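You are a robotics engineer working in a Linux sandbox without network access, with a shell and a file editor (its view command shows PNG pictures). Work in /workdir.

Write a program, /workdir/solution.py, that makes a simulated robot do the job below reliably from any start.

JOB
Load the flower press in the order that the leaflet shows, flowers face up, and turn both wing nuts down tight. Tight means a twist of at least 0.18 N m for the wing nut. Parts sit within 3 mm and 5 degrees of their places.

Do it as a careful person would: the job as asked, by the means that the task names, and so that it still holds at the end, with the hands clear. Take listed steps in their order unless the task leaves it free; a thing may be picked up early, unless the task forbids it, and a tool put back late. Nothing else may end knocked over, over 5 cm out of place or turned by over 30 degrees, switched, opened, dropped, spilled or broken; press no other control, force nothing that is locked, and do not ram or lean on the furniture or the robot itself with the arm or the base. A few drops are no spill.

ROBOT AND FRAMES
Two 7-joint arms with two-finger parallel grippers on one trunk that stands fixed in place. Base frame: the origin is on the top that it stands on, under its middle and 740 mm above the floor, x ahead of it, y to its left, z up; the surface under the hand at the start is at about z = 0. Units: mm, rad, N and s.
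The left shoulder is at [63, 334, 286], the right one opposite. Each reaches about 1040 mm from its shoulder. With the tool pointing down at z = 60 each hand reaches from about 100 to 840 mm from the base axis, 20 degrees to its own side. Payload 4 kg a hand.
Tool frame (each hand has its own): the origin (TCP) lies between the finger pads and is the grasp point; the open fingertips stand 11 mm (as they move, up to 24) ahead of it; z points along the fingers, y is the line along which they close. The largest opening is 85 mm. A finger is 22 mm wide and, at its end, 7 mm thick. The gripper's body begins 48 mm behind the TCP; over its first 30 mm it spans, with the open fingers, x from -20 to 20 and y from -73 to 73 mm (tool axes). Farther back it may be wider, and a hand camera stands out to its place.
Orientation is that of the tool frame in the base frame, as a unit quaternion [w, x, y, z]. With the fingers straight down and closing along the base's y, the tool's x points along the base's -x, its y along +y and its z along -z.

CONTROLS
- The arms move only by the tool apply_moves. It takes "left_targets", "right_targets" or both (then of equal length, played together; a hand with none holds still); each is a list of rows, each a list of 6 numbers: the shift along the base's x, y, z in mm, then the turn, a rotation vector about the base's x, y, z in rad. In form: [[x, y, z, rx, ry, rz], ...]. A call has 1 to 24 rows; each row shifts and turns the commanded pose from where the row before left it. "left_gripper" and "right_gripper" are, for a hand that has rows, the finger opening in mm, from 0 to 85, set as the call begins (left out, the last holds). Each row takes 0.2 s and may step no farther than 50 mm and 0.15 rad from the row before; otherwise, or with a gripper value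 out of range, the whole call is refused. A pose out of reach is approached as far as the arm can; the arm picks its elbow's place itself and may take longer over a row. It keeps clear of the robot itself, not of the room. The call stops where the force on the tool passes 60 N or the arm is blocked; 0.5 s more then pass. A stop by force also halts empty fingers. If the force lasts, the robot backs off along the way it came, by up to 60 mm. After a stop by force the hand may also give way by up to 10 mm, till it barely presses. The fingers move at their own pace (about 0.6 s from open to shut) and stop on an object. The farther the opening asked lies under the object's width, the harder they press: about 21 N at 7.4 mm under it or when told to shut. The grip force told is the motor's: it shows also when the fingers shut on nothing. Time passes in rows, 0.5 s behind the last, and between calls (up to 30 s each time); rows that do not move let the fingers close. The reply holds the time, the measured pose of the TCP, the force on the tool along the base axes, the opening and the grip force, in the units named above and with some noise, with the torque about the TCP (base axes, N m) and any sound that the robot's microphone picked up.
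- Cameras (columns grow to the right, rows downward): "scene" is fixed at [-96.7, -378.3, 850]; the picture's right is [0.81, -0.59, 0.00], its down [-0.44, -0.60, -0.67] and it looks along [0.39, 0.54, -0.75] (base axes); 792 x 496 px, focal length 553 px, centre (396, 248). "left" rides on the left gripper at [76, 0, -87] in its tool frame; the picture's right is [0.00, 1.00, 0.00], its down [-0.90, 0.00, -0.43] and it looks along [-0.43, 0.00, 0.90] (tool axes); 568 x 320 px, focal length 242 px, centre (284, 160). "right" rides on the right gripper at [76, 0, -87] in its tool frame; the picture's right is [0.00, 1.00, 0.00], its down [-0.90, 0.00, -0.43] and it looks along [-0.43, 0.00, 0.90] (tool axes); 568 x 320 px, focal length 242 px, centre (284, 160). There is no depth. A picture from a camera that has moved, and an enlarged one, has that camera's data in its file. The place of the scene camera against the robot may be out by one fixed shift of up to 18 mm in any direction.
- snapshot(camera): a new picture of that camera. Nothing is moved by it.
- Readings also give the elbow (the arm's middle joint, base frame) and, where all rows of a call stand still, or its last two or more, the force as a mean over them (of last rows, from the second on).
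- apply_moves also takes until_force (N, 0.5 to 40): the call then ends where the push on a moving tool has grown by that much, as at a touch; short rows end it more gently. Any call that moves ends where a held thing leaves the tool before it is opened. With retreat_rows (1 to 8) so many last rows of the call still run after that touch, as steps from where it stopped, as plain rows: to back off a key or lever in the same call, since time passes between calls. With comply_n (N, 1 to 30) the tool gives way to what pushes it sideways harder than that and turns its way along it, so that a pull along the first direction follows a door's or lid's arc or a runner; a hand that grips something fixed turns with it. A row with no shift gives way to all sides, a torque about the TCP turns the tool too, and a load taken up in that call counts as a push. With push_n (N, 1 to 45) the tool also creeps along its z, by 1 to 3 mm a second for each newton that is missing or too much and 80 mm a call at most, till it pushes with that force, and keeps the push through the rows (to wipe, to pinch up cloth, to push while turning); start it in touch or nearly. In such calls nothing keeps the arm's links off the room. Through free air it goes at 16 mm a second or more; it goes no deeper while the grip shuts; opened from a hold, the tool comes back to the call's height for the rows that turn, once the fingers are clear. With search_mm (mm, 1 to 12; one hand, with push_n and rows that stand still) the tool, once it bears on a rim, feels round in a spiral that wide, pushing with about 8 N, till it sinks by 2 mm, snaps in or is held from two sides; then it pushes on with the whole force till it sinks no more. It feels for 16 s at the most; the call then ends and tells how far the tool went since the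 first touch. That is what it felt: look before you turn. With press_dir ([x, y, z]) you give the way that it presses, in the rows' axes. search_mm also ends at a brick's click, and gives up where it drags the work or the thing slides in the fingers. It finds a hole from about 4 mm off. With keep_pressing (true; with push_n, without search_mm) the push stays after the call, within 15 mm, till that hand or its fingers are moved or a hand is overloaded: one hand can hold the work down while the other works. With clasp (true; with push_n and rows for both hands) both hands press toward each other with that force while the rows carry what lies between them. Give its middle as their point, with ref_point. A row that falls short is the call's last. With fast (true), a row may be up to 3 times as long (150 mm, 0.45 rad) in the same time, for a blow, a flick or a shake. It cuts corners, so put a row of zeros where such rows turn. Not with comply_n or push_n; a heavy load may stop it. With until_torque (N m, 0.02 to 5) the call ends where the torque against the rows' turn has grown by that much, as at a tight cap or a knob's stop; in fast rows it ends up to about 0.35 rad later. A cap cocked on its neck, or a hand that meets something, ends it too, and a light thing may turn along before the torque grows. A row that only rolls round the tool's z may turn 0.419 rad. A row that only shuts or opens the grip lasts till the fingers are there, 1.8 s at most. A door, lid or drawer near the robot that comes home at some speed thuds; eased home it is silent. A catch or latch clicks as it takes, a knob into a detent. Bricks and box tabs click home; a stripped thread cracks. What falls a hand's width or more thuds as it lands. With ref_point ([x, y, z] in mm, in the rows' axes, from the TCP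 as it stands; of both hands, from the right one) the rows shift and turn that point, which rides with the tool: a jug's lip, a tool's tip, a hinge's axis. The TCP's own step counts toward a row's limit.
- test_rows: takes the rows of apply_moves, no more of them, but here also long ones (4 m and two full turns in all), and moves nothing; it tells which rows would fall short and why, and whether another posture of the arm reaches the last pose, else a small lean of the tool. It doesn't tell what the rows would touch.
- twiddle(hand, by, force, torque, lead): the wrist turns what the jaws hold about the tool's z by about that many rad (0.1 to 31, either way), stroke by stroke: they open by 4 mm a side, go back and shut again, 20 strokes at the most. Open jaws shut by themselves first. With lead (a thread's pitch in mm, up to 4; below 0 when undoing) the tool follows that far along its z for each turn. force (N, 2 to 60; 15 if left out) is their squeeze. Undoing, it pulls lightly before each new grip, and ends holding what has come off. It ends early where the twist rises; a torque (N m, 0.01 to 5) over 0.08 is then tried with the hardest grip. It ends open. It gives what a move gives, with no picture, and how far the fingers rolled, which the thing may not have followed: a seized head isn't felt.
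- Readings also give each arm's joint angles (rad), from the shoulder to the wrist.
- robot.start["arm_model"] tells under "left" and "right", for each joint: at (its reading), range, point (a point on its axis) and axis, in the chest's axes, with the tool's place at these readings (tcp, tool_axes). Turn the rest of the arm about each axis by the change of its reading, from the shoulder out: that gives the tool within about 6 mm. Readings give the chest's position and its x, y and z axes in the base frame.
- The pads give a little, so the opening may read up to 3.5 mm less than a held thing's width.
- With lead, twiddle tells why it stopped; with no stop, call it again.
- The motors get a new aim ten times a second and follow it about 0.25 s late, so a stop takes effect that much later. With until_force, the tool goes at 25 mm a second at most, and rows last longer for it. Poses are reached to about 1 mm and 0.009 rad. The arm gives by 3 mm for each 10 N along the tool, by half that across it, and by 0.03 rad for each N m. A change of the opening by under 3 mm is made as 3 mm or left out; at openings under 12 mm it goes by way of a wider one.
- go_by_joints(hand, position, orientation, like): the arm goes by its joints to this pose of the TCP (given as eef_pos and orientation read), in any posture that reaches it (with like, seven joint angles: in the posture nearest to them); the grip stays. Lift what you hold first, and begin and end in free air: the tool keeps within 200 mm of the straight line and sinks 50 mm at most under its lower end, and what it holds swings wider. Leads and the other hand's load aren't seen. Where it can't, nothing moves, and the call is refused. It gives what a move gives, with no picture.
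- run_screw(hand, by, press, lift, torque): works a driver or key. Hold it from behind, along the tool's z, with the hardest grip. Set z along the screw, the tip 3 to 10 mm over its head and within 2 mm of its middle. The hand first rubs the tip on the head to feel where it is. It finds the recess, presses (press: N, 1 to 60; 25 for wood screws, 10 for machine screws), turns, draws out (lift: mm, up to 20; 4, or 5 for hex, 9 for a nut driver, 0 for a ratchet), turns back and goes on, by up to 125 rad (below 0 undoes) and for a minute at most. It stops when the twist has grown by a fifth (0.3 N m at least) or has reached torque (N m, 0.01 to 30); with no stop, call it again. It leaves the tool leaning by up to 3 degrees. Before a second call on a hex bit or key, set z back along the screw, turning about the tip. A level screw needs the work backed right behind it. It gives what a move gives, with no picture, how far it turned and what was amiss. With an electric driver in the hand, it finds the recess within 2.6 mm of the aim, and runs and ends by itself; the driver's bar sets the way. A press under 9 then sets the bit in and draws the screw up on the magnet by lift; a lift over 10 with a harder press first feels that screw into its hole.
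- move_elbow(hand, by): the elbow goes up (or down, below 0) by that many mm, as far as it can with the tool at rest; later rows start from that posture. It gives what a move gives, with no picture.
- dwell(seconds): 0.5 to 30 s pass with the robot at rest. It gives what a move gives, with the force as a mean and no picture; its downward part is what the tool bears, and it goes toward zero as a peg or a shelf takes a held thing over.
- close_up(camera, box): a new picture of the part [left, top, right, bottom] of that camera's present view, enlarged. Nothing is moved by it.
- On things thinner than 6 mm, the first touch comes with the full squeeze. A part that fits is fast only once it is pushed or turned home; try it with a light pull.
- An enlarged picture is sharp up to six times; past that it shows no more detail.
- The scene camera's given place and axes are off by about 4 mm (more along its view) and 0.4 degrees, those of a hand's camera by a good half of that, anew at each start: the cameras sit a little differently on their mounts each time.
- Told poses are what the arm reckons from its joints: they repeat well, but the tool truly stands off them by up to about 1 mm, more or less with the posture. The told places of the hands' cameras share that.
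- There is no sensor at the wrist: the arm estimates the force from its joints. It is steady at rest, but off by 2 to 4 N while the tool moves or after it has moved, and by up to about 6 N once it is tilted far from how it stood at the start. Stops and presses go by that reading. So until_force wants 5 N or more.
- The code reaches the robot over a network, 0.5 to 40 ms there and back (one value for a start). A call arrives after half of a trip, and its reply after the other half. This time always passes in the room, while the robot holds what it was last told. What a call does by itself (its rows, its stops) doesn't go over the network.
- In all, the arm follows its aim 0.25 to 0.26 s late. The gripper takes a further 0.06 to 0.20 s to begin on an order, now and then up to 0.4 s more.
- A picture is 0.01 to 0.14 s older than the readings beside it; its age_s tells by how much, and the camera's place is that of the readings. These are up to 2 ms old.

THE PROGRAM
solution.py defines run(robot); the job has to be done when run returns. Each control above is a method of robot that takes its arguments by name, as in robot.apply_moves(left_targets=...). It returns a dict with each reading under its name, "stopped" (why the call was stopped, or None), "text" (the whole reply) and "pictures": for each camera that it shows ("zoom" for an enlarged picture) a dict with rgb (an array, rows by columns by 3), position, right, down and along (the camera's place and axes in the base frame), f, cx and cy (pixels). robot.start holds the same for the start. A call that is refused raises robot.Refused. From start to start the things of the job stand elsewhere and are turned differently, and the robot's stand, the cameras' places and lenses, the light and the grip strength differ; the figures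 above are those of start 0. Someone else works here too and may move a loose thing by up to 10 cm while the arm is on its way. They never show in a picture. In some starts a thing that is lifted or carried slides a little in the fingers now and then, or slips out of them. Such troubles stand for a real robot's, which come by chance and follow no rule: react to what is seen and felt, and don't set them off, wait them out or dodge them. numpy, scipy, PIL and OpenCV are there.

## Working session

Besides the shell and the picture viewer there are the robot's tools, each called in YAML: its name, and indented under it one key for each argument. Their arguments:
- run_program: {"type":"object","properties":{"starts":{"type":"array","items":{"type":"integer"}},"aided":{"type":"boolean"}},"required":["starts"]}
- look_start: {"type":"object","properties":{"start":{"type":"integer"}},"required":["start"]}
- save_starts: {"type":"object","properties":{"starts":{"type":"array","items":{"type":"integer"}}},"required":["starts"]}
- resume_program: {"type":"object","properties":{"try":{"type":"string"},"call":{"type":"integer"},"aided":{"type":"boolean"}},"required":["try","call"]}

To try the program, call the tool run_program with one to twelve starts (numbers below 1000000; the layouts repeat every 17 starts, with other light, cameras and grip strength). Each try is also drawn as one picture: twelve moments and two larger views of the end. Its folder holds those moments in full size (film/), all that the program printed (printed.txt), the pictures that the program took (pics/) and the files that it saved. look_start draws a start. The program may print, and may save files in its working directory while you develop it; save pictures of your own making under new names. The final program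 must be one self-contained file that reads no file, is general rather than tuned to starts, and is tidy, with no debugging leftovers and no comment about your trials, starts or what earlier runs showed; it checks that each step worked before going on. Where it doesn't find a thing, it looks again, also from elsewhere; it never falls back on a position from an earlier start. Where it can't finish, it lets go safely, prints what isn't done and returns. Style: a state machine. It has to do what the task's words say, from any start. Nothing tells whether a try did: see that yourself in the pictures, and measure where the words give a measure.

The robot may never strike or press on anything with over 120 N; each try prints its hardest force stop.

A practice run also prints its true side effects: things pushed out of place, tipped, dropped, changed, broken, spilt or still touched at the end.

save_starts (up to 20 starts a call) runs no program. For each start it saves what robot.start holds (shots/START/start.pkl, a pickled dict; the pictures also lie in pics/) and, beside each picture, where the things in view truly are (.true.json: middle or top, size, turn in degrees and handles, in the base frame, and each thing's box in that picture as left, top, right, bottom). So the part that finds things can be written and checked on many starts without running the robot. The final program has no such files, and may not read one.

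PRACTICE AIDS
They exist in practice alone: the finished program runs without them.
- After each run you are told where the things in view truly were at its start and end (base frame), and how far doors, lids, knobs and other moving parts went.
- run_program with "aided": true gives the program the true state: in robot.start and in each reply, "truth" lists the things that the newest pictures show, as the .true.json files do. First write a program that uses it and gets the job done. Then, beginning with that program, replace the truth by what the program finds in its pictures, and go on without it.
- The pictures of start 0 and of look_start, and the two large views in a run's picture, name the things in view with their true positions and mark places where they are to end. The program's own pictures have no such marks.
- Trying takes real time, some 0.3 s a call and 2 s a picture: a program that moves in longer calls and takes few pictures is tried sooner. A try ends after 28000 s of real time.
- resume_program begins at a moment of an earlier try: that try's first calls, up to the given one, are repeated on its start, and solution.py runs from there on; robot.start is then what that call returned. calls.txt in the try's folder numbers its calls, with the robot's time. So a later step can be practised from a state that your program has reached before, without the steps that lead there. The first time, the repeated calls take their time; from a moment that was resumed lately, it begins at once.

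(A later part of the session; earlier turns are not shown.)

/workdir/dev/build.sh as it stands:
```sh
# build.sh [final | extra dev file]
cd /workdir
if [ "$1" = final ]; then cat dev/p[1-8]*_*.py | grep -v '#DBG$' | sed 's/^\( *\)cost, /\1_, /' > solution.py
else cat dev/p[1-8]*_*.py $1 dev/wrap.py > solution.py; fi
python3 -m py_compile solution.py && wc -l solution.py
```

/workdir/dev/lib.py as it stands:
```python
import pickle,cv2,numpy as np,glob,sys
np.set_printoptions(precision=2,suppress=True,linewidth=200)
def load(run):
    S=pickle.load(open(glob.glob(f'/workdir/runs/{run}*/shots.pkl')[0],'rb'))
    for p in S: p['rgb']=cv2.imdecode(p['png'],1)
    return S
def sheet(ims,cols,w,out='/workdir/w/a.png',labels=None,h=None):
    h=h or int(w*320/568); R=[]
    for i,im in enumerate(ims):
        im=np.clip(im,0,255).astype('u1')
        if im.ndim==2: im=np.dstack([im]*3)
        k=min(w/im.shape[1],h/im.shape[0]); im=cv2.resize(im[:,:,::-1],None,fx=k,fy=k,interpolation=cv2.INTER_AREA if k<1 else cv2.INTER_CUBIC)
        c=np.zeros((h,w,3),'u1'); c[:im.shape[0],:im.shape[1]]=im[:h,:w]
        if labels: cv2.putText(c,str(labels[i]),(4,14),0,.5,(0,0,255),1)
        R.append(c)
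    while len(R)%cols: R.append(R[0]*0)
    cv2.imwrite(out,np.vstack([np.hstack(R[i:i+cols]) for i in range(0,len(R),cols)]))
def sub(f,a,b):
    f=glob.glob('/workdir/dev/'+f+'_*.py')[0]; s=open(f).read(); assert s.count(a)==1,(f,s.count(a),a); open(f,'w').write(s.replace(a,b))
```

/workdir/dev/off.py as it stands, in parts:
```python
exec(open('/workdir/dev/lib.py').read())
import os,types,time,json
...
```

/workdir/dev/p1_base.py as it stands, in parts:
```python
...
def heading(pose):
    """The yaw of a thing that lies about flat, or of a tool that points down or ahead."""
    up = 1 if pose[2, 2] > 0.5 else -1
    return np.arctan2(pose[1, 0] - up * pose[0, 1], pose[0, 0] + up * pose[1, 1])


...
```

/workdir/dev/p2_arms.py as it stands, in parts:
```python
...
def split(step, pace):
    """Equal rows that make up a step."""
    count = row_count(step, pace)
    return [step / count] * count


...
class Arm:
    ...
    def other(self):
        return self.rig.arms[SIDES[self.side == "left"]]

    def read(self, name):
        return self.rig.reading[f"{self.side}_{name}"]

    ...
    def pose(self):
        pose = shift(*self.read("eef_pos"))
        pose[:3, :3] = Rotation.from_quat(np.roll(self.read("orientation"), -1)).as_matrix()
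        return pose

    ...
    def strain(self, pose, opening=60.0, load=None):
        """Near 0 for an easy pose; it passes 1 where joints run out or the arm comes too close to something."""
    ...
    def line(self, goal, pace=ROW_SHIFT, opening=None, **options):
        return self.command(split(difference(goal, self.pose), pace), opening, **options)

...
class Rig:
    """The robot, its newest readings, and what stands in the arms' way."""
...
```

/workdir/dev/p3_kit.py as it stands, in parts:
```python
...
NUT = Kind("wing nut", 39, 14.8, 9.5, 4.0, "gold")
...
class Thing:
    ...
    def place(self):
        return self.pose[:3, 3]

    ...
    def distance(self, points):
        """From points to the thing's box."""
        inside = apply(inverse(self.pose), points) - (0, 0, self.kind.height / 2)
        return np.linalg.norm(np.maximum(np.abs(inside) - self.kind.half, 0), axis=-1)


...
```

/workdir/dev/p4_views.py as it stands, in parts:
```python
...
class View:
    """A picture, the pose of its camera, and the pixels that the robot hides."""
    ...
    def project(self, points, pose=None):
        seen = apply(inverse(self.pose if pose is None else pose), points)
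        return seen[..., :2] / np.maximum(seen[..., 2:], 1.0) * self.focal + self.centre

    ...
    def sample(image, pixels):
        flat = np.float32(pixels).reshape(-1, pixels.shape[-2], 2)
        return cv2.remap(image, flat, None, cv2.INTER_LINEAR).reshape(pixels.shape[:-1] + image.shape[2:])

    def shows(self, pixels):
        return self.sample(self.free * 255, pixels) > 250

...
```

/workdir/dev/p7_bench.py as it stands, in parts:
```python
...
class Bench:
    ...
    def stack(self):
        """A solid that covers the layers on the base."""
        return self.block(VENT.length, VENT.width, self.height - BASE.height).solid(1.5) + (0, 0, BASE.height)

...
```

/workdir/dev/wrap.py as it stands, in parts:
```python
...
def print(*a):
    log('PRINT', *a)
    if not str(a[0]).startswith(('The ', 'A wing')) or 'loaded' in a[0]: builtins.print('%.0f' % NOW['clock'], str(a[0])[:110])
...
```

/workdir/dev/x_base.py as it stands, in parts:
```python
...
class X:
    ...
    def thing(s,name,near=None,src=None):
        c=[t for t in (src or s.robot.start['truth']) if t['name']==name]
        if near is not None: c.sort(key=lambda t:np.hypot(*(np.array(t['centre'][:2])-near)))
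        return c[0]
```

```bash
sub('p2','''    def rise_to(''','''    def roll(self, angle, **options):
        """Turn the tool about the vertical."""
        count = int(np.ceil(abs(angle) / ROW_ROLL))
        stopped = self.command([[0, 0, 0, 0, 0, angle / count]] * count, **options)
        if stopped:
            raise Trouble(f"the {self.side} hand was stopped: {stopped}")

    def rise_to(''')
sub('p2','ROW_SHIFT, ROW_TURN, ROWS_PER_CALL, ROWS_PER_LEG = 42.0, 0.14, 24, 7','ROW_SHIFT, ROW_TURN, ROW_ROLL = 42.0, 0.14, 0.2\nROWS_PER_CALL, ROWS_PER_LEG = 24, 7')
sub('p3','    hole: float\n    colour: str\n','    hole: float = 0.0\n    colour: str = ""\n')
sub('p3','4.0, "gold")\n','4.0, "gold")\nKNOB = Kind("knob", 28, 28, 34)\n')
sub('p3','POST_X, POST_RADIUS','ENDS = (-1, 1)\nPOST_X, POST_RADIUS')
sub('p3','''

# The leaflet's frame''','''

def same(thing, other):
    """Whether two sightings are of one thing."""
    near = np.linalg.norm(thing.place[:2] - other.place[:2]) < (28 if thing.kind is NUT else 40)
    return near and thing.kind.colour == other.kind.colour


# The leaflet's frame''')
sub('p4','''        self.tool = arm.pose if arm else None
''','''        self.tool = arm.pose if arm else None
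        self.trust = 1.0 if arm else 0.85
''')
sub('p4','''    def without(''','''    def covers(self, thing):
        return np.mean(self.colours_at(apply(thing.pose, border(thing.kind, 0, thing.kind.height))) != UNSEEN) > 0.8

    def without(''')
open('/workdir/dev/p4_views.py','a').write('''

def look(rig, arm=None):
    """A picture by a hand's camera, or else by the scene camera."""
    camera = arm.side if arm else "scene"
    return View(rig.call("snapshot", camera=camera)["pictures"][camera], rig, arm)


def look_closely(arm, point, size):
    """An enlarged picture, so many mm high, round a point."""
    lens = arm.rig.robot.start["pictures"][arm.side]
    seen = apply(inverse(arm.pose @ arm.mount), point)
    whole = np.array(np.shape(lens["rgb"])[1::-1])
    half = np.minimum(np.array([1.4, 1.0]) * size / 2 * lens["f"] / max(seen[2], 60), whole / 2)
    middle = np.clip(seen[:2] / max(seen[2], 60) * lens["f"] + (lens["cx"], lens["cy"]), half, whole - half)
    box = [int(edge) for edge in (*middle - half, *middle + half)]
    return View(arm.rig.call("close_up", camera=arm.side, box=box)["pictures"]["zoom"], arm.rig, arm)
''')
sub('p5b','ANYHOW = ','NEAR_TABLE = (10, 10, 1.5, 0.002, 0.002, 0.1)\nANYHOW = ')
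sub('p5b','IN_HAND = (8, 1.5, 3, 0.01, 0.1, 0.02)','IN_HAND = (8, 1.5, 5, 0.01, 0.15, 0.02)')
sub('p5','def find_press(view, top, height, around=None):','def find_press(view, top, height):')
sub('p5','seeds_of(view, top.colour, height, around)','seeds_of(view, top.colour, height)')
sub('p5','def find_layers(view, around=None, height=10.0):','def find_layers(view, height=10.0):')
sub('p5','height + kind.height, around)','height + kind.height)')
sub('p5','def seeds_of(view, colour, height, around=None, radius=200.0):','def seeds_of(view, colour, height):')
sub('p5','''    near = True if around is None else np.linalg.norm(points[..., :2] - around[:2], axis=2) < radius
    return points[(share > 0.25) & near][:, :2]''','''    return points[share > 0.25][:, :2]''')
E
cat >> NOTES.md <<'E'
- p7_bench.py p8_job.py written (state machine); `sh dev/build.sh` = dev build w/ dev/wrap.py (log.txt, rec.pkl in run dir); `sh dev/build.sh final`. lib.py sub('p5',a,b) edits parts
E
ls dev/p*; sh dev/build.sh
cat > dev/fake.py <<'E'
# smoke test: replays a recording (dev/fake.py RUN) as far as the calls agree
import sys,pickle,cv2,numpy as np,types
src=open('/workdir/solution.py').read(); G={}; exec(compile(src,'/workdir/solution.py','exec'),G)
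st=pickle.load(open('/workdir/shots/11/start.pkl','rb')); st.pop('truth',None)
class R:
    class Refused(Exception): pass
    start=st
    def __init__(s): s.n=0
    def __getattr__(s,name):
        def f(**k):
            s.n+=1
            if s.n>60: raise KeyError('enough')
            return dict(st,stopped=None)
        return f
J=G['Job'](R()); G['Arm'].travel=lambda *a,**k:None; G['Arm'].reach=lambda *a,**k:None
J.begin(); J.survey()
for a in J.rig.arms.values(): a.calibrated=True
print(J.choose()); print(J.examine()); J.bench.layers=6; print(J.choose()); print('\n'.join(G['LOG']))
E
python3 dev/fake.py 2>&1 | tail -12
```

```text
dev/p1_base.py
dev/p2_arms.py
dev/p3_kit.py
dev/p4_views.py
dev/p5_find.py
dev/p5b_fit.py
dev/p5c_shape.py
dev/p6_grips.py
dev/p7_bench.py
dev/p8_job.py
1757 solution.py
<bound method Job.examine of <Job object at 0x7f9825fb4590>>
<bound method Job.choose of <Job object at 0x7f9825fb4590>>
<bound method Job.examine of <Job object at 0x7f9825fb4590>>
   0    0 survey [301.12 -20.7    0.  ] ('felt', [375.0, 295.0], 1.0, True) ('top ', [495.0, -244.0], 1.0, np.True_) ('vent', [409.0, -274.0], 1.0, True) ('dais', [324.0, -295.0], 1.0, np.True_) ('vent', [289.0, 258.0], 0.85, True) ('viol', [210.0, 220.0], 0.85, np.True_) ('wing', [168.0, 122.0], 0.85, True) ('wing', [149.0, -73.0], 0.85, True) ('top ', [514.0, -324.0], 0.72, np.True_) ('vent', [401.0, -228.0], 0.64, True) ('vent', [412.0, -331.0], 0.61, True) ('felt', [393.0, 260.0], 0.6, True) ('vent', [421.0, 584.0], 0.59, True) ('dais', [309.0, -237.0], 0.57, np.True_) ('dais', [339.0, -358.0], 0.57, np.True_) ('vent', [665.0, 505.0], 0.5, True) ('felt', [348.0, 339.0], 0.5, True) ('vent', [390.0, -184.0], 0.45, True)
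   0    0 choose vent card [289.37 258.39  10.  ] True 0.91 right 0 0 0 68
   0    0 choose wing nut [148.77 -72.88   0.  ] True 0.78 left 0 -0.39 0 40
```

```bash
cd /workdir && python3 - <<'E'
exec(open('/workdir/dev/lib.py').read())
sub('p3','''    near = np.linalg.norm(thing.place[:2] - other.place[:2]) < (28 if thing.kind is NUT else 40)
    return near and thing.kind.colour == other.kind.colour
''','''    way = np.r_[thing.place[:2] - other.place[:2], 0]
    near = np.linalg.norm(way) < 28 if thing.kind is NUT else other.distance(other.place + way) < 20
    return near and thing.kind.colour == other.kind.colour
''')
E
sh dev/build.sh; python3 dev/fake.py 2>&1 | tail -3; wc -l dev/p*
```

```text
1758 solution.py
   0    0 choose vent card [ 408.57 -274.25   10.  ] True 0.37 right 0 0 0 68
   0    0 measure vent card 0.91 0.41 [ 407.25 -274.11   15.72] [103.56   0.28] moved [-1.32  0.14  5.72]
   0    0 choose wing nut [148.77 -72.88   0.  ] True 0.78 left 0 -0.39 0 40
  113 dev/p1_base.py
  299 dev/p2_arms.py
   84 dev/p3_kit.py
  146 dev/p4_views.py
  129 dev/p5_find.py
  123 dev/p5b_fit.py
  135 dev/p5c_shape.py
  108 dev/p6_grips.py
  120 dev/p7_bench.py
  468 dev/p8_job.py
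 1725 total
```

run_program:
  starts: [11,0,14,15]

```text
start 11: the program ran to its end; ended at 723 s after 609 calls; force stops 0; side effects: none; picture: runs/017_start11/film.png
truly, at the start (base frame, mm): press base middle [299.0, -19.0, 30.0], turned -65.0 degrees; vent card middle [406.0, -274.0, 14.0], turned -76.0 degrees; violet blotter middle [215.0, 222.0, 14.0], turned -63.0 degrees; felt pad middle [373.0, 301.0, 14.0], turned -63.0 degrees; daisy blotter middle [320.0, -296.0, 14.0], turned -76.0 degrees; vent card middle [294.0, 261.0, 14.0], turned -63.0 degrees; top board middle [491.0, -253.0, 29.0], turned -76.0 degrees; wing nut middle [174.0, 127.0, 11.0], turned 102.0 degrees; wing nut middle [156.0, -65.0, 11.0], turned -50.0 degrees; flower press leaflet middle [615.0, 58.0, 133.0], turned -79.0 degrees; slatted rest middle [406.0, -274.0, 6.0], turned -76.0 degrees; slatted rest middle [294.0, 261.0, 6.0], turned -63.0 degrees
truly, at the end (base frame, mm): press base middle [299.0, -19.0, 30.0], turned -65.0 degrees; vent card middle [299.0, -20.0, 18.0], turned -65.0 degrees; violet blotter middle [299.0, -19.0, 22.0], turned -65.0 degrees; felt pad middle [299.0, -20.0, 26.0], turned 115.0 degrees; daisy blotter middle [299.0, -20.0, 30.0], turned -65.0 degrees; vent card middle [294.0, 262.0, 14.0], turned -64.0 degrees; top board middle [491.0, -253.0, 29.0], turned -76.0 degrees; wing nut middle [174.0, 127.0, 11.0], turned 102.0 degrees; wing nut middle [156.0, -65.0, 11.0], turned -50.0 degrees; teal letter middle [136.0, 586.0, 42.0], turned -83.0 degrees; wooden bird middle [295.0, 659.0, 22.0], turned -67.0 degrees; pink letter middle [200.0, 680.0, 42.0], turned -73.0 degrees; purple letter middle [109.0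, 673.0, 42.0], turned -76.0 degrees
248 Setback: the press is not where it was
291 Setback: the press is not where it was
336 Setback: the press is not where it was
377 Setback: the press is not where it was
417 Setback: the press is not where it was
457 Setback: the press is not where it was
498 Setback: the press is not where it was
539 Setback: the press is not where it was
582 Setback: the press is not where it was
624 Setback: the press is not where it was
666 Setback: the press is not where it was
706 Setback: the press is not where it was
723 Giving up: 'examine' keeps failing.
723 Not done: the vent card is not in the press; the top board is not in the press; a wing nut is not tight; a win

start 0: the program ran to its end; ended at 448 s after 361 calls; force stops 10, the hardest at 67 N; side effects: none; picture: runs/017_start0/film.png
truly, at the start (base frame, mm): press base middle [193.0, 173.0, 30.0], turned 134.0 degrees; vent card middle [383.0, -128.0, 14.0], turned -67.0 degrees; violet blotter middle [176.0, 389.0, 14.0], turned -58.0 degrees; felt pad middle [324.0, 484.0, 14.0], turned -58.0 degrees; daisy blotter middle [302.0, -163.0, 14.0], turned -67.0 degrees; vent card middle [250.0, 437.0, 14.0], turned -58.0 degrees; top board middle [477.0, -197.0, 26.0], turned -87.0 degrees; wing nut middle [128.0, 93.0, 11.0], turned -70.0 degrees; wing nut middle [249.0, 1.0, 11.0], turned -29.0 degrees; slatted rest middle [383.0, -128.0, 6.0], turned -67.0 degrees; flower press leaflet middle [607.0, 185.0, 133.0], turned -82.0 degrees; slatted rest middle [250.0, 437.0, 6.0], turned -58.0 degrees
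truly, at the end (base frame, mm): press base middle [193.0, 173.0, 30.0], turned 134.0 degrees; vent card middle [194.0, 173.0, 18.0], turned -46.0 degrees; violet blotter middle [193.0, 174.0, 22.0], turned -46.0 degrees; felt pad middle [194.0, 173.0, 26.0], turned -46.0 degrees; daisy blotter middle [193.0, 174.0, 30.0], turned -46.0 degrees; vent card middle [252.0, 430.0, 14.0], turned -51.0 degrees; top board middle [477.0, -197.0, 26.0], turned -87.0 degrees; wing nut middle [128.0, 93.0, 11.0], turned -70.0 degrees; wing nut middle [249.0, 1.0, 11.0], turned -29.0 degrees
270 Setback: the press is not where it was
325 Setback: the press is not where it was
352 Setback: the right hand was stopped: stopped in row 4 (right hand): the force on the tool passed its limit at 
362 Setback: the right hand was stopped: stopped in row 5 (right hand): the force on the tool passed its limit at 
372 Setback: the right hand was stopped: stopped in row 5 (right hand): the force on the tool passed its limit at 
382 Setback: the right hand was stopped: stopped in row 5 (right hand): the force on the tool passed its limit at 
393 Setback: the right hand was stopped: stopped in row 6 (right hand): the force on the tool passed its limit at 
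403 Setback: the right hand was stopped: stopped in row 6 (right hand): the force on the tool passed its limit at 
413 Setback: the right hand was stopped: stopped in row 5 (right hand): the force on the tool passed its limit at 
424 Setback: the right hand was stopped: stopped in row 6 (right hand): the force on the tool passed its limit at 
434 Setback: the right hand was stopped: stopped in row 6 (right hand): the force on the tool passed its limit at 
444 Setback: the right hand was stopped: stopped in row 5 (right hand): the force on the tool passed its limit at 
448 Giving up: 'examine' keeps failing.
448 Not done: the vent card is not in the press; the top board is not in the press; a wing nut is not tight; a win

start 14: the program ran to its end; ended at 406 s after 300 calls; force stops 0; side effects: none; picture: runs/017_start14/film.png
truly, at the start (base frame, mm): press base middle [341.0, 146.0, 30.0], turned -79.0 degrees; vent card middle [308.0, -157.0, 14.0], turned -72.0 degrees; violet blotter middle [195.0, 423.0, 14.0], turned -72.0 degrees; felt pad middle [362.0, 477.0, 14.0], turned -72.0 degrees; daisy blotter middle [224.0, -184.0, 14.0], turned -72.0 degrees; vent card middle [278.0, 450.0, 14.0], turned -72.0 degrees; top board middle [379.0, -155.0, 29.0], turned 107.0 degrees; wing nut middle [173.0, 74.0, 11.0], turned 40.0 degrees; wing nut middle [238.0, 32.0, 11.0], turned -95.0 degrees; flower press leaflet middle [615.0, 199.0, 133.0], turned -79.0 degrees; slatted rest middle [308.0, -157.0, 6.0], turned -72.0 degrees; slatted rest middle [278.0, 450.0, 6.0], turned -72.0 degrees
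truly, at the end (base frame, mm): press base middle [341.0, 146.0, 30.0], turned -79.0 degrees; vent card middle [308.0, -157.0, 14.0], turned -72.0 degrees; violet blotter middle [195.0, 423.0, 14.0], turned -72.0 degrees; felt pad middle [362.0, 477.0, 14.0], turned -72.0 degrees; daisy blotter middle [224.0, -184.0, 14.0], turned -72.0 degrees; vent card middle [342.0, 146.0, 18.0], turned -79.0 degrees; top board middle [379.0, -155.0, 29.0], turned 107.0 degrees; wing nut middle [173.0, 74.0, 11.0], turned 40.0 degrees; wing nut middle [238.0, 32.0, 11.0], turned -95.0 degrees
127 Setback: the right hand has no way there: it found no way there; nothing moved
155 Setback: the right hand falls short by 14 mm
178 Setback: the right hand falls short by 18 mm
202 Setback: the right hand has no way there: it found no way there; nothing moved
229 Setback: the right hand falls short by 169 mm
252 Setback: the right hand falls short by 18 mm
276 Setback: the right hand falls short by 13 mm
299 Setback: the right hand falls short by 18 mm
324 Setback: the right hand has no way there: it found no way there; nothing moved
350 Setback: the right hand falls short by 15 mm
372 Setback: the right hand has no way there: it found no way there; nothing moved
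398 Setback: the right hand falls short by 11 mm
406 Giving up: 'examine' keeps failing.
406 Not done: the violet blotter is not in the press; the felt pad is not in the press; the daisy blotter is not i

start 15: the program ran to its end; ended at 1468 s after 1245 calls; force stops 0; side effects: none; picture: runs/017_start15/film.png
truly, at the start (base frame, mm): press base middle [124.0, 59.0, 30.0], turned -41.0 degrees; vent card middle [372.0, -157.0, 14.0], turned -101.0 degrees; violet blotter middle [214.0, 379.0, 14.0], turned -57.0 degrees; felt pad middle [362.0, 474.0, 14.0], turned -57.0 degrees; daisy blotter middle [286.0, -142.0, 14.0], turned -100.0 degrees; vent card middle [288.0, 426.0, 14.0], turned -57.0 degrees; top board middle [449.0, -168.0, 29.0], turned 67.0 degrees; wing nut middle [204.0, 125.0, 11.0], turned 107.0 degrees; wing nut middle [264.0, 60.0, 11.0], turned -39.0 degrees; slatted rest middle [373.0, -158.0, 6.0], turned -100.0 degrees; flower press leaflet middle [615.0, 200.0, 133.0], turned -79.0 degrees; slatted rest middle [288.0, 426.0, 6.0], turned -57.0 degrees
truly, at the end (base frame, mm): press base middle [120.0, 65.0, 30.0], turned -41.0 degrees; vent card middle [120.0, 65.0, 18.0], turned 139.0 degrees; violet blotter middle [119.0, 64.0, 22.0], turned -41.0 degrees; felt pad middle [119.0, 65.0, 26.0], turned 139.0 degrees; daisy blotter middle [119.0, 65.0, 30.0], turned 138.0 degrees; vent card middle [291.0, 416.0, 14.0], turned -59.0 degrees; top board middle [449.0, -168.0, 29.0], turned 67.0 degrees; wing nut middle [204.0, 125.0, 11.0], turned 107.0 degrees; wing nut middle [264.0, 60.0, 11.0], turned -39.0 degrees
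144 Setback: the vent card rests on a post
153 Setback: the vent card rests on a post
162 Setback: the vent card rests on a post
172 Setback: the vent card rests on a post
182 Setback: the vent card rests on a post
228 Setback: the violet blotter rests on a post
293 Setback: the felt pad rests on a post
304 Setback: the felt pad rests on a post
314 Setback: the felt pad rests on a post
326 Setback: the felt pad rests on a post
337 Setback: the felt pad rests on a post
390 Setback: the press is not where it was
437 Setback: the press is not where it was
486 Setback: the press is not where it was
540 Setback: the press is not where it was
593 Setback: the press is not where it was
645 Setback: the press is not where it was
698 Setback: the press is not where it was
742 Setback: the press is not where it was
851 Setback: the press is not where it was
906 Setback: the press is not where it was
959 Setback: the press is not where it was
1019 Setback: the press is not where it was
1075 Setback: the press is not where it was
1132 Setback: the press is not where it was
1180 Setback: the press is not where it was
1241 Setback: the press is not where it was
1294 Setback: the press is not where it was
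1348 Setback: the press is not where it was
1397 Setback: the press is not where it was
1447 Setback: the press is not where it was
1468 Giving up: 'examine' keeps failing.
1468 Not done: the vent card is not in the press; the top board is not in the press; a wing nut is not tight; a win
```

```bash
cd /workdir && cut -c1-170 runs/017_start11/log.txt | grep -v STATE | head -72
```

```text
  18   27 survey [301.58  -5.22   0.  ] ('vent', [296.0, 264.0], 1.0, True) ('felt', [374.0, 303.0], 1.0, True) ('wing', [163.0, -61.0], 1.0, True) ('vent', [407.0, -273.
  35   53 calibrate left 4 0.95 0.09 [299.58 -19.58  -0.08] [ 1.64  0.17 -8.26  1.67  5.01  0.23]
  57   86 calibrate right 4 0.96 0.06 [299.05 -18.98   0.  ] [1.37 0.45 0.65 2.67 1.85 0.05]
  57   86 choose vent card [ 406.62 -273.23   10.  ] True 0.37 right 0 0 0 68
  64   93 measure vent card 0.84 0.10 [ 405.8  -274.39   13.27] [103.62   0.06] moved [-0.17  1.08  3.27]
  64   93 pick 0.36 0 0 0 68
  67   95 measure vent card 0.84 0.06 [ 405.89 -274.63   13.16] [103.62   0.28] moved [ 0.09 -0.24 -0.11]
  69   97 down 0.11 0.75
  72  100 hold 0.89 0.26 0.55 [-0.13  0.18 -0.18 -0.    0.   -0.  ]
  75  104 hold 0.90 0.23 0.25 [ 0.2  -0.05 -0.1  -0.    0.   -0.  ]
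  77  106 hold 0.85 0.25 0.17 [-0.18 -0.01  0.02 -0.   -0.    0.  ]
  77  106 press 0.87 0.15 [299.02 -19.21  -0.15] 114.82
  80  108 hold 0.84 0.25 0.23 [-0.05 -0.03  0.07 -0.   -0.   -0.  ]
  84  111 over [ 0.07  0.19 63.91 -0.41 -0.01  0.02]
  85  112 in 0.71 [ 0.24 -0.48 50.71  0.39 -0.07 -0.11] [-1.6, 0.5, 1.9]
  86  112 hold 0.92 0.16 0.31 [ 0.06  0.01 -0.27  0.   -0.   -0.  ]
  87  114 seat -0.02 -2.96 [-0.8, 0.6, 2.0]
  90  117 inspect 0.95 True [-0.21 -0.47  1.39 -0.01  0.01 -0.  ]
  90  117 PRINT The vent card is in the press.
  90  117 choose violet blotter [218.57 220.97  10.  ] True 0.54 right 0 0 0 68
  96  123 measure violet blotter 0.78 0.12 [215.83 222.04  12.97] [116.33   0.35] moved [-1.41 -0.46  2.97]
  96  123 pick 0.48 0 0 0 68
  99  125 measure violet blotter 0.78 0.06 [215.93 222.01  13.01] [116.27   0.55] moved [ 0.1  -0.03  0.03]
 101  128 down -0.43 0.60
 104  131 hold 0.89 0.18 0.83 [ 0.85 -0.09 -0.08 -0.    0.01 -0.  ]
 106  133 hold 0.85 0.26 0.33 [-0.32  0.05 -0.15  0.   -0.   -0.  ]
 108  134 hold 0.91 0.21 0.16 [ 0.08  0.07 -0.03 -0.    0.   -0.  ]
 108  134 press 1.00 0.27 [299.29 -19.25  -0.32] 114.85
 111  136 hold 0.86 0.28 0.42 [-0.09 -0.08  0.16  0.   -0.   -0.  ]
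 115  140 over [-0.53  0.13 65.03  0.01  0.07 -0.22]
 116  141 in -1.17 [ 0.04  0.62 48.83  0.32 -0.11 -0.22] [0.6, -0.1, 1.5]
 117  141 hold 0.89 0.18 0.42 [-0.06  0.   -0.25  0.   -0.   -0.  ]
 118  142 seat -0.43 -3.70 [-1.6, -0.1, 1.5]
 121  145 inspect 0.95 True [-0.24  0.31  2.51  0.    0.02 -0.  ]
 121  145 PRINT The violet blotter is in the press.
 121  145 choose felt pad [374.34 299.72  10.  ] True 0.57 left 0 0 0 68
 132  158 measure felt pad 0.87 0.09 [373.33 300.89  12.82] [116.85   0.38] moved [-0.55  1.42  2.82]
 132  158 pick 1.09 0 0 0 68
 135  160 measure felt pad 0.85 0.07 [373.48 300.9   12.72] [116.81   0.34] moved [ 0.16  0.01 -0.1 ]
 139  164 down -0.05 0.47
 142  167 hold 0.97 0.23 0.91 [-0.7  -0.07 -0.1  -0.   -0.01  0.  ]
 148  175 hold 0.95 0.21 0.98 [ 1.07  0.15 -0.35 -0.    0.   -0.  ]
 150  177 hold 0.90 0.19 0.19 [ 0.01 -0.07 -0.12 -0.    0.    0.  ]
 150  177 press 0.93 0.14 [299.68 -19.74   0.01] 115.52
 153  179 hold 0.96 0.18 0.37 [-0.07 -0.02  0.21 -0.    0.   -0.  ]
 157  182 over [-0.69 -0.16 63.36  0.34 -0.45  0.13]
 158  183 in 0.05 [-0.33 -0.09 50.05 -0.41 -0.17 -0.67] [0.5, -0.6, 0.9]
 159  183 hold 0.95 0.20 0.86 [-0.81  0.04 -0.18 -0.   -0.    0.  ]
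 160  185 seat -0.63 -3.01 [0.4, 1.1, 0.8]
 163  187 inspect 0.87 True [-0.42 -0.72  1.05 -0.   -0.01  0.  ]
 163  187 PRINT The felt pad is in the press.
 163  187 choose daisy blotter [ 322. -298.   10.] True 1.12 right 0 0 0.20 68
 181  210 measure daisy blotter 0.86 0.11 [ 320.52 -295.72   13.22] [103.65   0.09] moved [-2.42  1.35  3.22]
 181  210 pick 1.28 0 0 0.20 68
 184  212 measure daisy blotter 0.87 0.10 [ 320.62 -295.72   13.14] [103.65   0.03] moved [ 0.1   0.   -0.09]
 186  214 down -0.44 0.75
 189  218 hold 0.93 0.17 0.68 [ 0.29  0.1  -0.62  0.   -0.   -0.  ]
 192  221 hold 0.95 0.17 0.37 [-0.06 -0.09  0.24  0.    0.    0.  ]
 194  223 hold 0.94 0.18 0.35 [ 0.07  0.05 -0.19  0.   -0.   -0.  ]
 194  223 press 1.00 0.15 [299.3  -19.35   0.18] 114.80
 197  225 hold 0.93 0.16 0.38 [-0.   -0.07  0.26  0.    0.    0.  ]
 198  226 over [-0.2   0.27 64.04  0.12 -0.06 -0.15]
 199  228 in 1.04 [ 0.18 -1.32 51.05  0.11 -0.07 -0.02] [-2.0, -0.6, 1.5]
 200  228 hold 0.99 0.15 0.43 [-0.16  0.05 -0.35 -0.   -0.   -0.  ]
 201  229 seat -0.18 -2.76 [-1.7, 0.7, 2.5]
 204  232 inspect 0.91 True [-0.03 -0.65  0.99  0.01  0.   -0.  ]
 204  232 PRINT The daisy blotter is in the press.
 204  232 choose vent card [294.05 261.1   10.  ] True 0.46 right 0 0 0 68
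 211  237 measure vent card 0.84 0.08 [294.26 261.12  13.2 ] [116.29   0.24] moved [ 0.01 -0.19  3.2 ]
 211  237 pick 0.46 0 0 0 68
 214  240 measure vent card 0.84 0.06 [294.48 261.34  13.4 ] [116.31   0.18] moved [0.22 0.22 0.2 ]
 216  242 down -0.13 0.63
```

```bash
cd /workdir && cut -c1-150 runs/017_start15/log.txt | grep -v STATE | sed -n '2,42p'; echo; cut -c1-200 runs/017_start0/log.txt | grep -B12 -m1 'STOP.*limit' ; echo; cut -c1-200 runs/017_start14/log.txt | grep -B8 -m2 Setback
```

```text
  40   54 calibrate left 4 0.95 0.08 [123.94  58.83   0.03] [0.29 0.65 3.37 0.09 5.66 0.24]
  66   89 calibrate right 4 0.95 0.06 [123.86  58.66  -0.03] [-0.06  3.54 -2.41  2.4   1.24 -0.99]
  66   89 choose vent card [ 375.37 -156.07   10.  ] True 1.40 right 24 3.14 0.20 68
  84  114 measure vent card 0.86 0.15 [ 371.23 -156.63   13.43] [78.63  0.62] moved [-0.49  0.07  3.43]
  84  114 pick 1.41 24 0 0 68
  92  125 measure vent card 0.61 0.09 [ 371.59 -156.98   13.58] [78.3  0.1] moved [ 0.36 -0.35  0.15]
  94  127 down 0.02 0.64
  97  130 hold 0.94 0.11 1.38 [-0.76 -0.7  -0.82  0.   -0.01  0.  ]
 101  135 hold 0.94 0.11 0.68 [-0.19 -0.5  -0.03  0.   -0.    0.  ]
 104  137 hold 0.98 0.13 6.09 [-0.19  0.2  -2.04 -0.   -0.04 -0.01]
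 104  137 press 1.00 0.46 [121.95  59.61  -0.4 ] 138.87
 107  140 hold 0.88 0.23 11.88 [ 0.95  0.09 -4.27 -0.   -0.08 -0.  ]
 111  142 over [-0.8  -0.05 64.06  0.32 -0.14  0.13]
 112  144 STOP apply_moves stopped in row 3 (right hand): the force on the tool changed by as much as was asked; the commanded pose now lies on the ro
 112  144 in 10.31 [-0.41 -0.2  60.44 -0.1   0.4  -0.7 ] [0.6, -0.2, -0.8]
 113  144 hold 0.91 0.24 0.79 [-0.01 -0.07 -0.11 -0.   -0.01  0.  ]
 113  144 PRINT Setback: the vent card rests on a post
 116  146 hold 0.92 0.23 0.28 [-0.25 -0.05 -0.01  0.   -0.   -0.  ]
 118  147 hold 0.93 0.21 0.62 [-0.22  0.05  0.19  0.    0.   -0.  ]
 118  147 press 0.88 0.47 [121.92  60.64   0.71] 138.72
 121  149 hold 0.90 0.24 0.61 [ 0.4  -0.02 -0.19 -0.   -0.    0.  ]
 125  152 over [-0.2  -0.04 63.14 -0.37 -0.13 -0.04]
 126  153 STOP apply_moves stopped in row 3 (right hand): the force on the tool changed by as much as was asked; the commanded pose now lies on the ro
 126  153 in 9.08 [-0.19 -0.75 59.04 -0.39 -0.12 -0.25] [-0.7, 0.6, 0.8]
 127  153 hold 0.91 0.24 0.30 [ 0.14  0.02  0.17 -0.    0.    0.  ]
 127  153 PRINT Setback: the vent card rests on a post
 130  155 hold 0.94 0.22 0.30 [-0.28 -0.02 -0.08  0.   -0.   -0.  ]
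 132  156 hold 0.93 0.21 0.51 [-0.27  0.03  0.14  0.    0.   -0.  ]
 132  156 press 0.88 0.46 [121.34  60.23  -0.47] 138.72
 135  158 hold 0.91 0.24 0.66 [ 0.38  0.01 -0.22  0.   -0.    0.  ]
 139  161 over [-0.23  0.41 63.8   0.18  0.37 -0.1 ]
 140  162 STOP apply_moves stopped in row 3 (right hand): the force on the tool changed by as much as was asked; the commanded pose now lies on the ro
 140  162 in 10.48 [ 0.05  0.39 60.6   0.18  0.37 -0.1 ] [1.1, 0.7, 1.9]
 141  162 hold 0.89 0.24 0.80 [ 0.09 -0.07  0.17  0.   -0.01 -0.  ]
 141  162 PRINT Setback: the vent card rests on a post
 144  164 hold 0.92 0.22 0.36 [-0.17  0.   -0.2   0.    0.    0.  ]
 146  166 hold 0.95 0.20 0.33 [-0.18  0.02  0.15  0.    0.   -0.  ]
 146  166 press 0.89 0.44 [121.76  60.87   0.7 ] 138.61
 149  168 hold 0.95 0.19 0.50 [-0.    0.02 -0.2   0.   -0.    0.  ]
 153  171 over [-0.34  0.21 63.61 -0.79  0.22 -0.06]
 154  172 STOP apply_moves stopped in row 3 (right hand): the force on the tool changed by as much as was asked; the commanded pose now lies on the ro

 272  318 STATE bring_layer
 276  323 hold 0.89 0.37 0.38 [-0.23 -0.13  0.    0.   -0.    0.  ]
 278  325 hold 0.85 0.36 2.69 [ 0.28 -0.11  1.09 -0.    0.02  0.  ]
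 278  325 press 0.00 0.73 [192.64 173.43   0.58] 133.59
 278  325 PRINT Setback: the press is not where it was
 278  325 STATE recover
 278  325 STATE put_back
 282  334 STATE survey
 291  346 survey [193.09 173.37   0.32] ('vent', [251.0, 429.0], 1.0, True) ('top ', [478.0, -195.0], 1.0, np.True_) ('wing', [250.0, -4.0], 0.87, True) ('wing', [136.0, 94.0], 0.8, True) ('vent', [69
 291  346 STATE choose
 291  346 choose vent card [ 401.08 -483.88   10.  ] True 1.38 right 0 0 0 68
 291  346 STATE examine
 293  352 STOP apply_moves stopped in row 4 (right hand): the force on the tool passed its limit at 60 N (the readings are from after the stop); the commanded pose is now the me

  93  116 STATE inspect_layer
  95  118 inspect 0.97 True [ 0.66 -0.44  1.96  0.01  0.    0.01]
  95  118 STATE count_layer
  95  118 PRINT The vent card is in the press.
  95  118 STATE choose
  95  118 choose violet blotter [193.4  422.24  10.  ] True 0.84 right 0 0 0.35 68
  95  118 STATE examine
 101  127 REFUSED go_by_joints it found no way there; nothing moved
 101  127 PRINT Setback: the right hand has no way there: it found no way there; nothing moved
 101  127 STATE recover
 101  127 STATE survey
 110  137 survey [342.33 147.     0.  ] ('felt', [362.0, 477.0], 1.0, True) ('wing', [238.0, 36.0], 1.0, True) ('vent', [308.0, -156.0], 1.0, True) ('dais', [225.0, -184.0], 1.0, np.True_) ('top ', [3
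 110  137 STATE choose
 110  137 choose violet blotter [196.65 421.85  10.  ] True 2.38 right -12 0 0.35 68
 110  137 STATE examine
 122  155 PRINT Setback: the right hand falls short by 14 mm
```

```bash
cd /workdir && cat >> dev/off.py <<'E'
def rec(run):
    R=pickle.load(open(glob.glob(f'/workdir/runs/{run}/rec.pkl')[0],'rb')); return R
def recview(R,n,rig):
    name,k,r=R[n]; p=dict(list(r['pictures'].values())[0]); p['rgb']=cv2.imdecode(p['rgb'],1)
    rig.reading=next(R[i][2] for i in range(n,-1,-1) if isinstance(R[i][2],dict) and 'clock' in R[i][2]); return View(p,rig,rig.arms.get(k.get('camera')))
def recrig(R): return Rig(types.SimpleNamespace(start=R[0][2]))
def calls(run,a,b,side):
    R=rec(run); rig=recrig(R); arm=rig.arms[side]
    for n in range(a,b+1):
        name,k,r=R[n]
        if isinstance(r,str): print(n,name,r); continue
        if 'clock' in r: rig.reading=r
        rows=np.array(k.get(side+'_targets',[[0]*6])); 
        print(n,name,len(rows),rows.sum(0),{a:b for a,b in k.items() if 'targets' not in a and a not in('position','orientation','like')},'->',arm.pose[:3,3],'yaw %.2f'%heading(arm.pose),np.array(arm.read('joint angles')),'st %.1f'%arm.strain(arm.pose),[l[:170] for l in r['text'].split('\n') if not l.startswith(('left_','right_','chest','clock','picture'))])
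E
python3 - <<'E'
exec(open('/workdir/dev/off.py').read())
calls('017_start14',96,101,'right'); calls('017_start14',117,122,'right'); calls('017_start0',292,293,'right')
ims=[]
for i in range(17):
    s=pickle.load(open(f'shots/{i}/start.pkl','rb')); rig=Rig(types.SimpleNamespace(start=s))
    xs=np.arange(900,-100,-4.);ys=np.arange(750,-700,-4.)
    X=np.stack(list(np.meshgrid(xs,ys,indexing='ij'))+[np.zeros((len(xs),len(ys)))],-1); im=np.zeros(X.shape)
    for c in('scene','left','right'):
        v=View(s['pictures'][c],rig,rig.arms.get(c)); u=v.project(X); m=v.shows(u)&((X[...,1]<-150) if c=='right' else (X[...,1]>350) if c=='left' else True); im[m]=v.sample(v.rgb,u)[m]
    for x in range(0,900,200): cv2.line(im,(0,int((900-x)/4)),(999,int((900-x)/4)),(0,255,255),1)
    for y in range(-600,700,200): cv2.line(im,(int((750-y)/4),0),(int((750-y)/4),999),(0,255,255),1)
    ims.append(im)
sheet(ims,5,363,h=250,labels=list(range(17)))
E
```

```text
96 apply_moves 7 [-92.88 221.22  22.52  -0.12  -0.03   0.08] {'right_gripper': 68.0} -> [250.  356.8 172.2] yaw 1.85 [ 1.29  0.86  0.2   1.04 -0.46  0.98  0.87] st 0.0 ["right joints allow a turn about the tool's z of: [4.189, -2.793]"]
97 apply_moves 2 [-54.51  58.72   7.36  -0.03  -0.01   0.03] {'right_gripper': 68.0} -> [197.3 415.7 180.3] yaw 1.87 [ 1.38  1.    0.22  0.71 -0.41  1.16  0.7 ] st 0.1 ["right joints allow a turn about the tool's z of: [3.84, -2.618]"]
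98 snapshot 1 [0 0 0 0 0 0] {'camera': 'right'} -> [197.3 415.7 180.3] yaw 1.87 [ 1.38  1.    0.22  0.71 -0.41  1.16  0.7 ] st 0.1 ['taken']
99 apply_moves 2 [-41.3  -14.78 -50.74  -0.    -0.     0.01] {} -> [167.8 405.6 145.1] yaw 1.88 [ 1.43  0.97  0.2   0.89 -0.41  1.02  0.72] st 0.3 ["right hand out of reach, approached as far as the arm can: row 2 (row 2: the arm would meet the robot's body; short by 21.0 mm and 0.0 rad)", "right joints allow a turn about the tool's z of: [3.665, -0.524]"]
100 apply_moves 9 [  0.    0.  204.9   0.    0.    0. ] {} -> [167.8 403.5 348.8] yaw 1.88 [ 1.36  1.05  0.32  0.04 -0.49  1.74  0.48] st 3.4 ["right joints allow a turn about the tool's z of: [0.0, 0.0]"]
101 go_by_joints it found no way there; nothing moved
117 snapshot 1 [0 0 0 0 0 0] {'camera': 'right'} -> [456.7 -54.4 279.7] yaw 3.14 [ 0.45  0.45 -0.24  1.38  0.11  1.32  2.44] st 0.1 ['taken']
118 apply_moves 3 [-86.59 -27.85   0.46  -0.    -0.     0.  ] {} -> [173.1 395.2 128.3] yaw 1.88 [ 1.28  0.97 -0.16  0.95 -0.05  0.92  0.56] st 0.3 ["right hand out of reach, approached as far as the arm can: row 3 (row 3: the arm would meet the robot's body; short by 16.0 mm and 0.0 rad)", "right joints allow a turn about the tool's z of: [0.0, 0.0]"]
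119 apply_moves 1 [-13.89  -5.45   1.26  -0.     0.    -0.  ] {} -> [172.7 395.3 129.8] yaw 1.88 [ 1.28  0.97 -0.16  0.95 -0.05  0.92  0.55] st 0.3 ["right hand out of reach, approached as far as the arm can: row 1 (row 1: the arm would meet the robot's body; short by 15.0 mm and 0.0 rad)", "right joints allow a turn about the tool's z of: [0.0, 0.0]"]
120 apply_moves 1 [-13.49  -5.55  -0.24  -0.     0.     0.  ] {} -> [172.3 395.4 129.6] yaw 1.88 [ 1.28  0.97 -0.16  0.95 -0.05  0.92  0.55] st 0.3 ["right hand out of reach, approached as far as the arm can: row 1 (row 1: the arm would meet the robot's body; short by 15.0 mm and 0.0 rad)", "right joints allow a turn about the tool's z of: [0.0, 0.0]"]
121 apply_moves 1 [-13.09  -5.65  -0.04  -0.     0.    -0.  ] {} -> [172.3 395.3 129.6] yaw 1.88 [ 1.28  0.97 -0.16  0.95 -0.05  0.92  0.55] st 0.3 ["right hand out of reach, approached as far as the arm can: row 1 (row 1: the arm would meet the robot's body; short by 14.0 mm and 0.0 rad)", "right joints allow a turn about the tool's z of: [0.0, 0.0]"]
122 apply_moves 1 [-13.09  -5.55  -0.04  -0.     0.    -0.  ] {} -> [172.3 395.3 129.6] yaw 1.88 [ 1.28  0.97 -0.16  0.95 -0.05  0.92  0.55] st 0.3 ["right hand out of reach, approached as far as the arm can: row 1 (row 1: the arm would meet the robot's body; short by 14.0 mm and 0.0 rad)", "right joints allow a turn about the tool's z of: [0.0, 0.0]"]
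292 apply_moves 7 [  92.37  -99.43 -159.17    0.09    0.07    0.96] {'right_gripper': 68.0} -> [ 421.9 -360.1  290.6] yaw -0.45 [ 0.58  0.11  0.72  1.82 -0.05  1.16 -0.29] st 0.0 ["right joints allow a turn about the tool's z of: [4.014, -3.316]"]
293 apply_moves 5 [ -20.82 -123.77 -113.57    0.01    0.08    0.68] {'right_gripper': 68.0} -> [ 421.1 -401.9  245.3] yaw -0.18 [ 0.25  0.18  0.53  1.89 -0.11  1.05  0.14] st 0.0 ["right joints allow a turn about the tool's z of: [4.363, -2.967]", 'stops so far: 1, the hardest at 60 N', 'stopped in row 4 (right hand): the force on the tool passed its limit at 60 N (the readings are from after the stop); the commanded pose is now the measured one']
```

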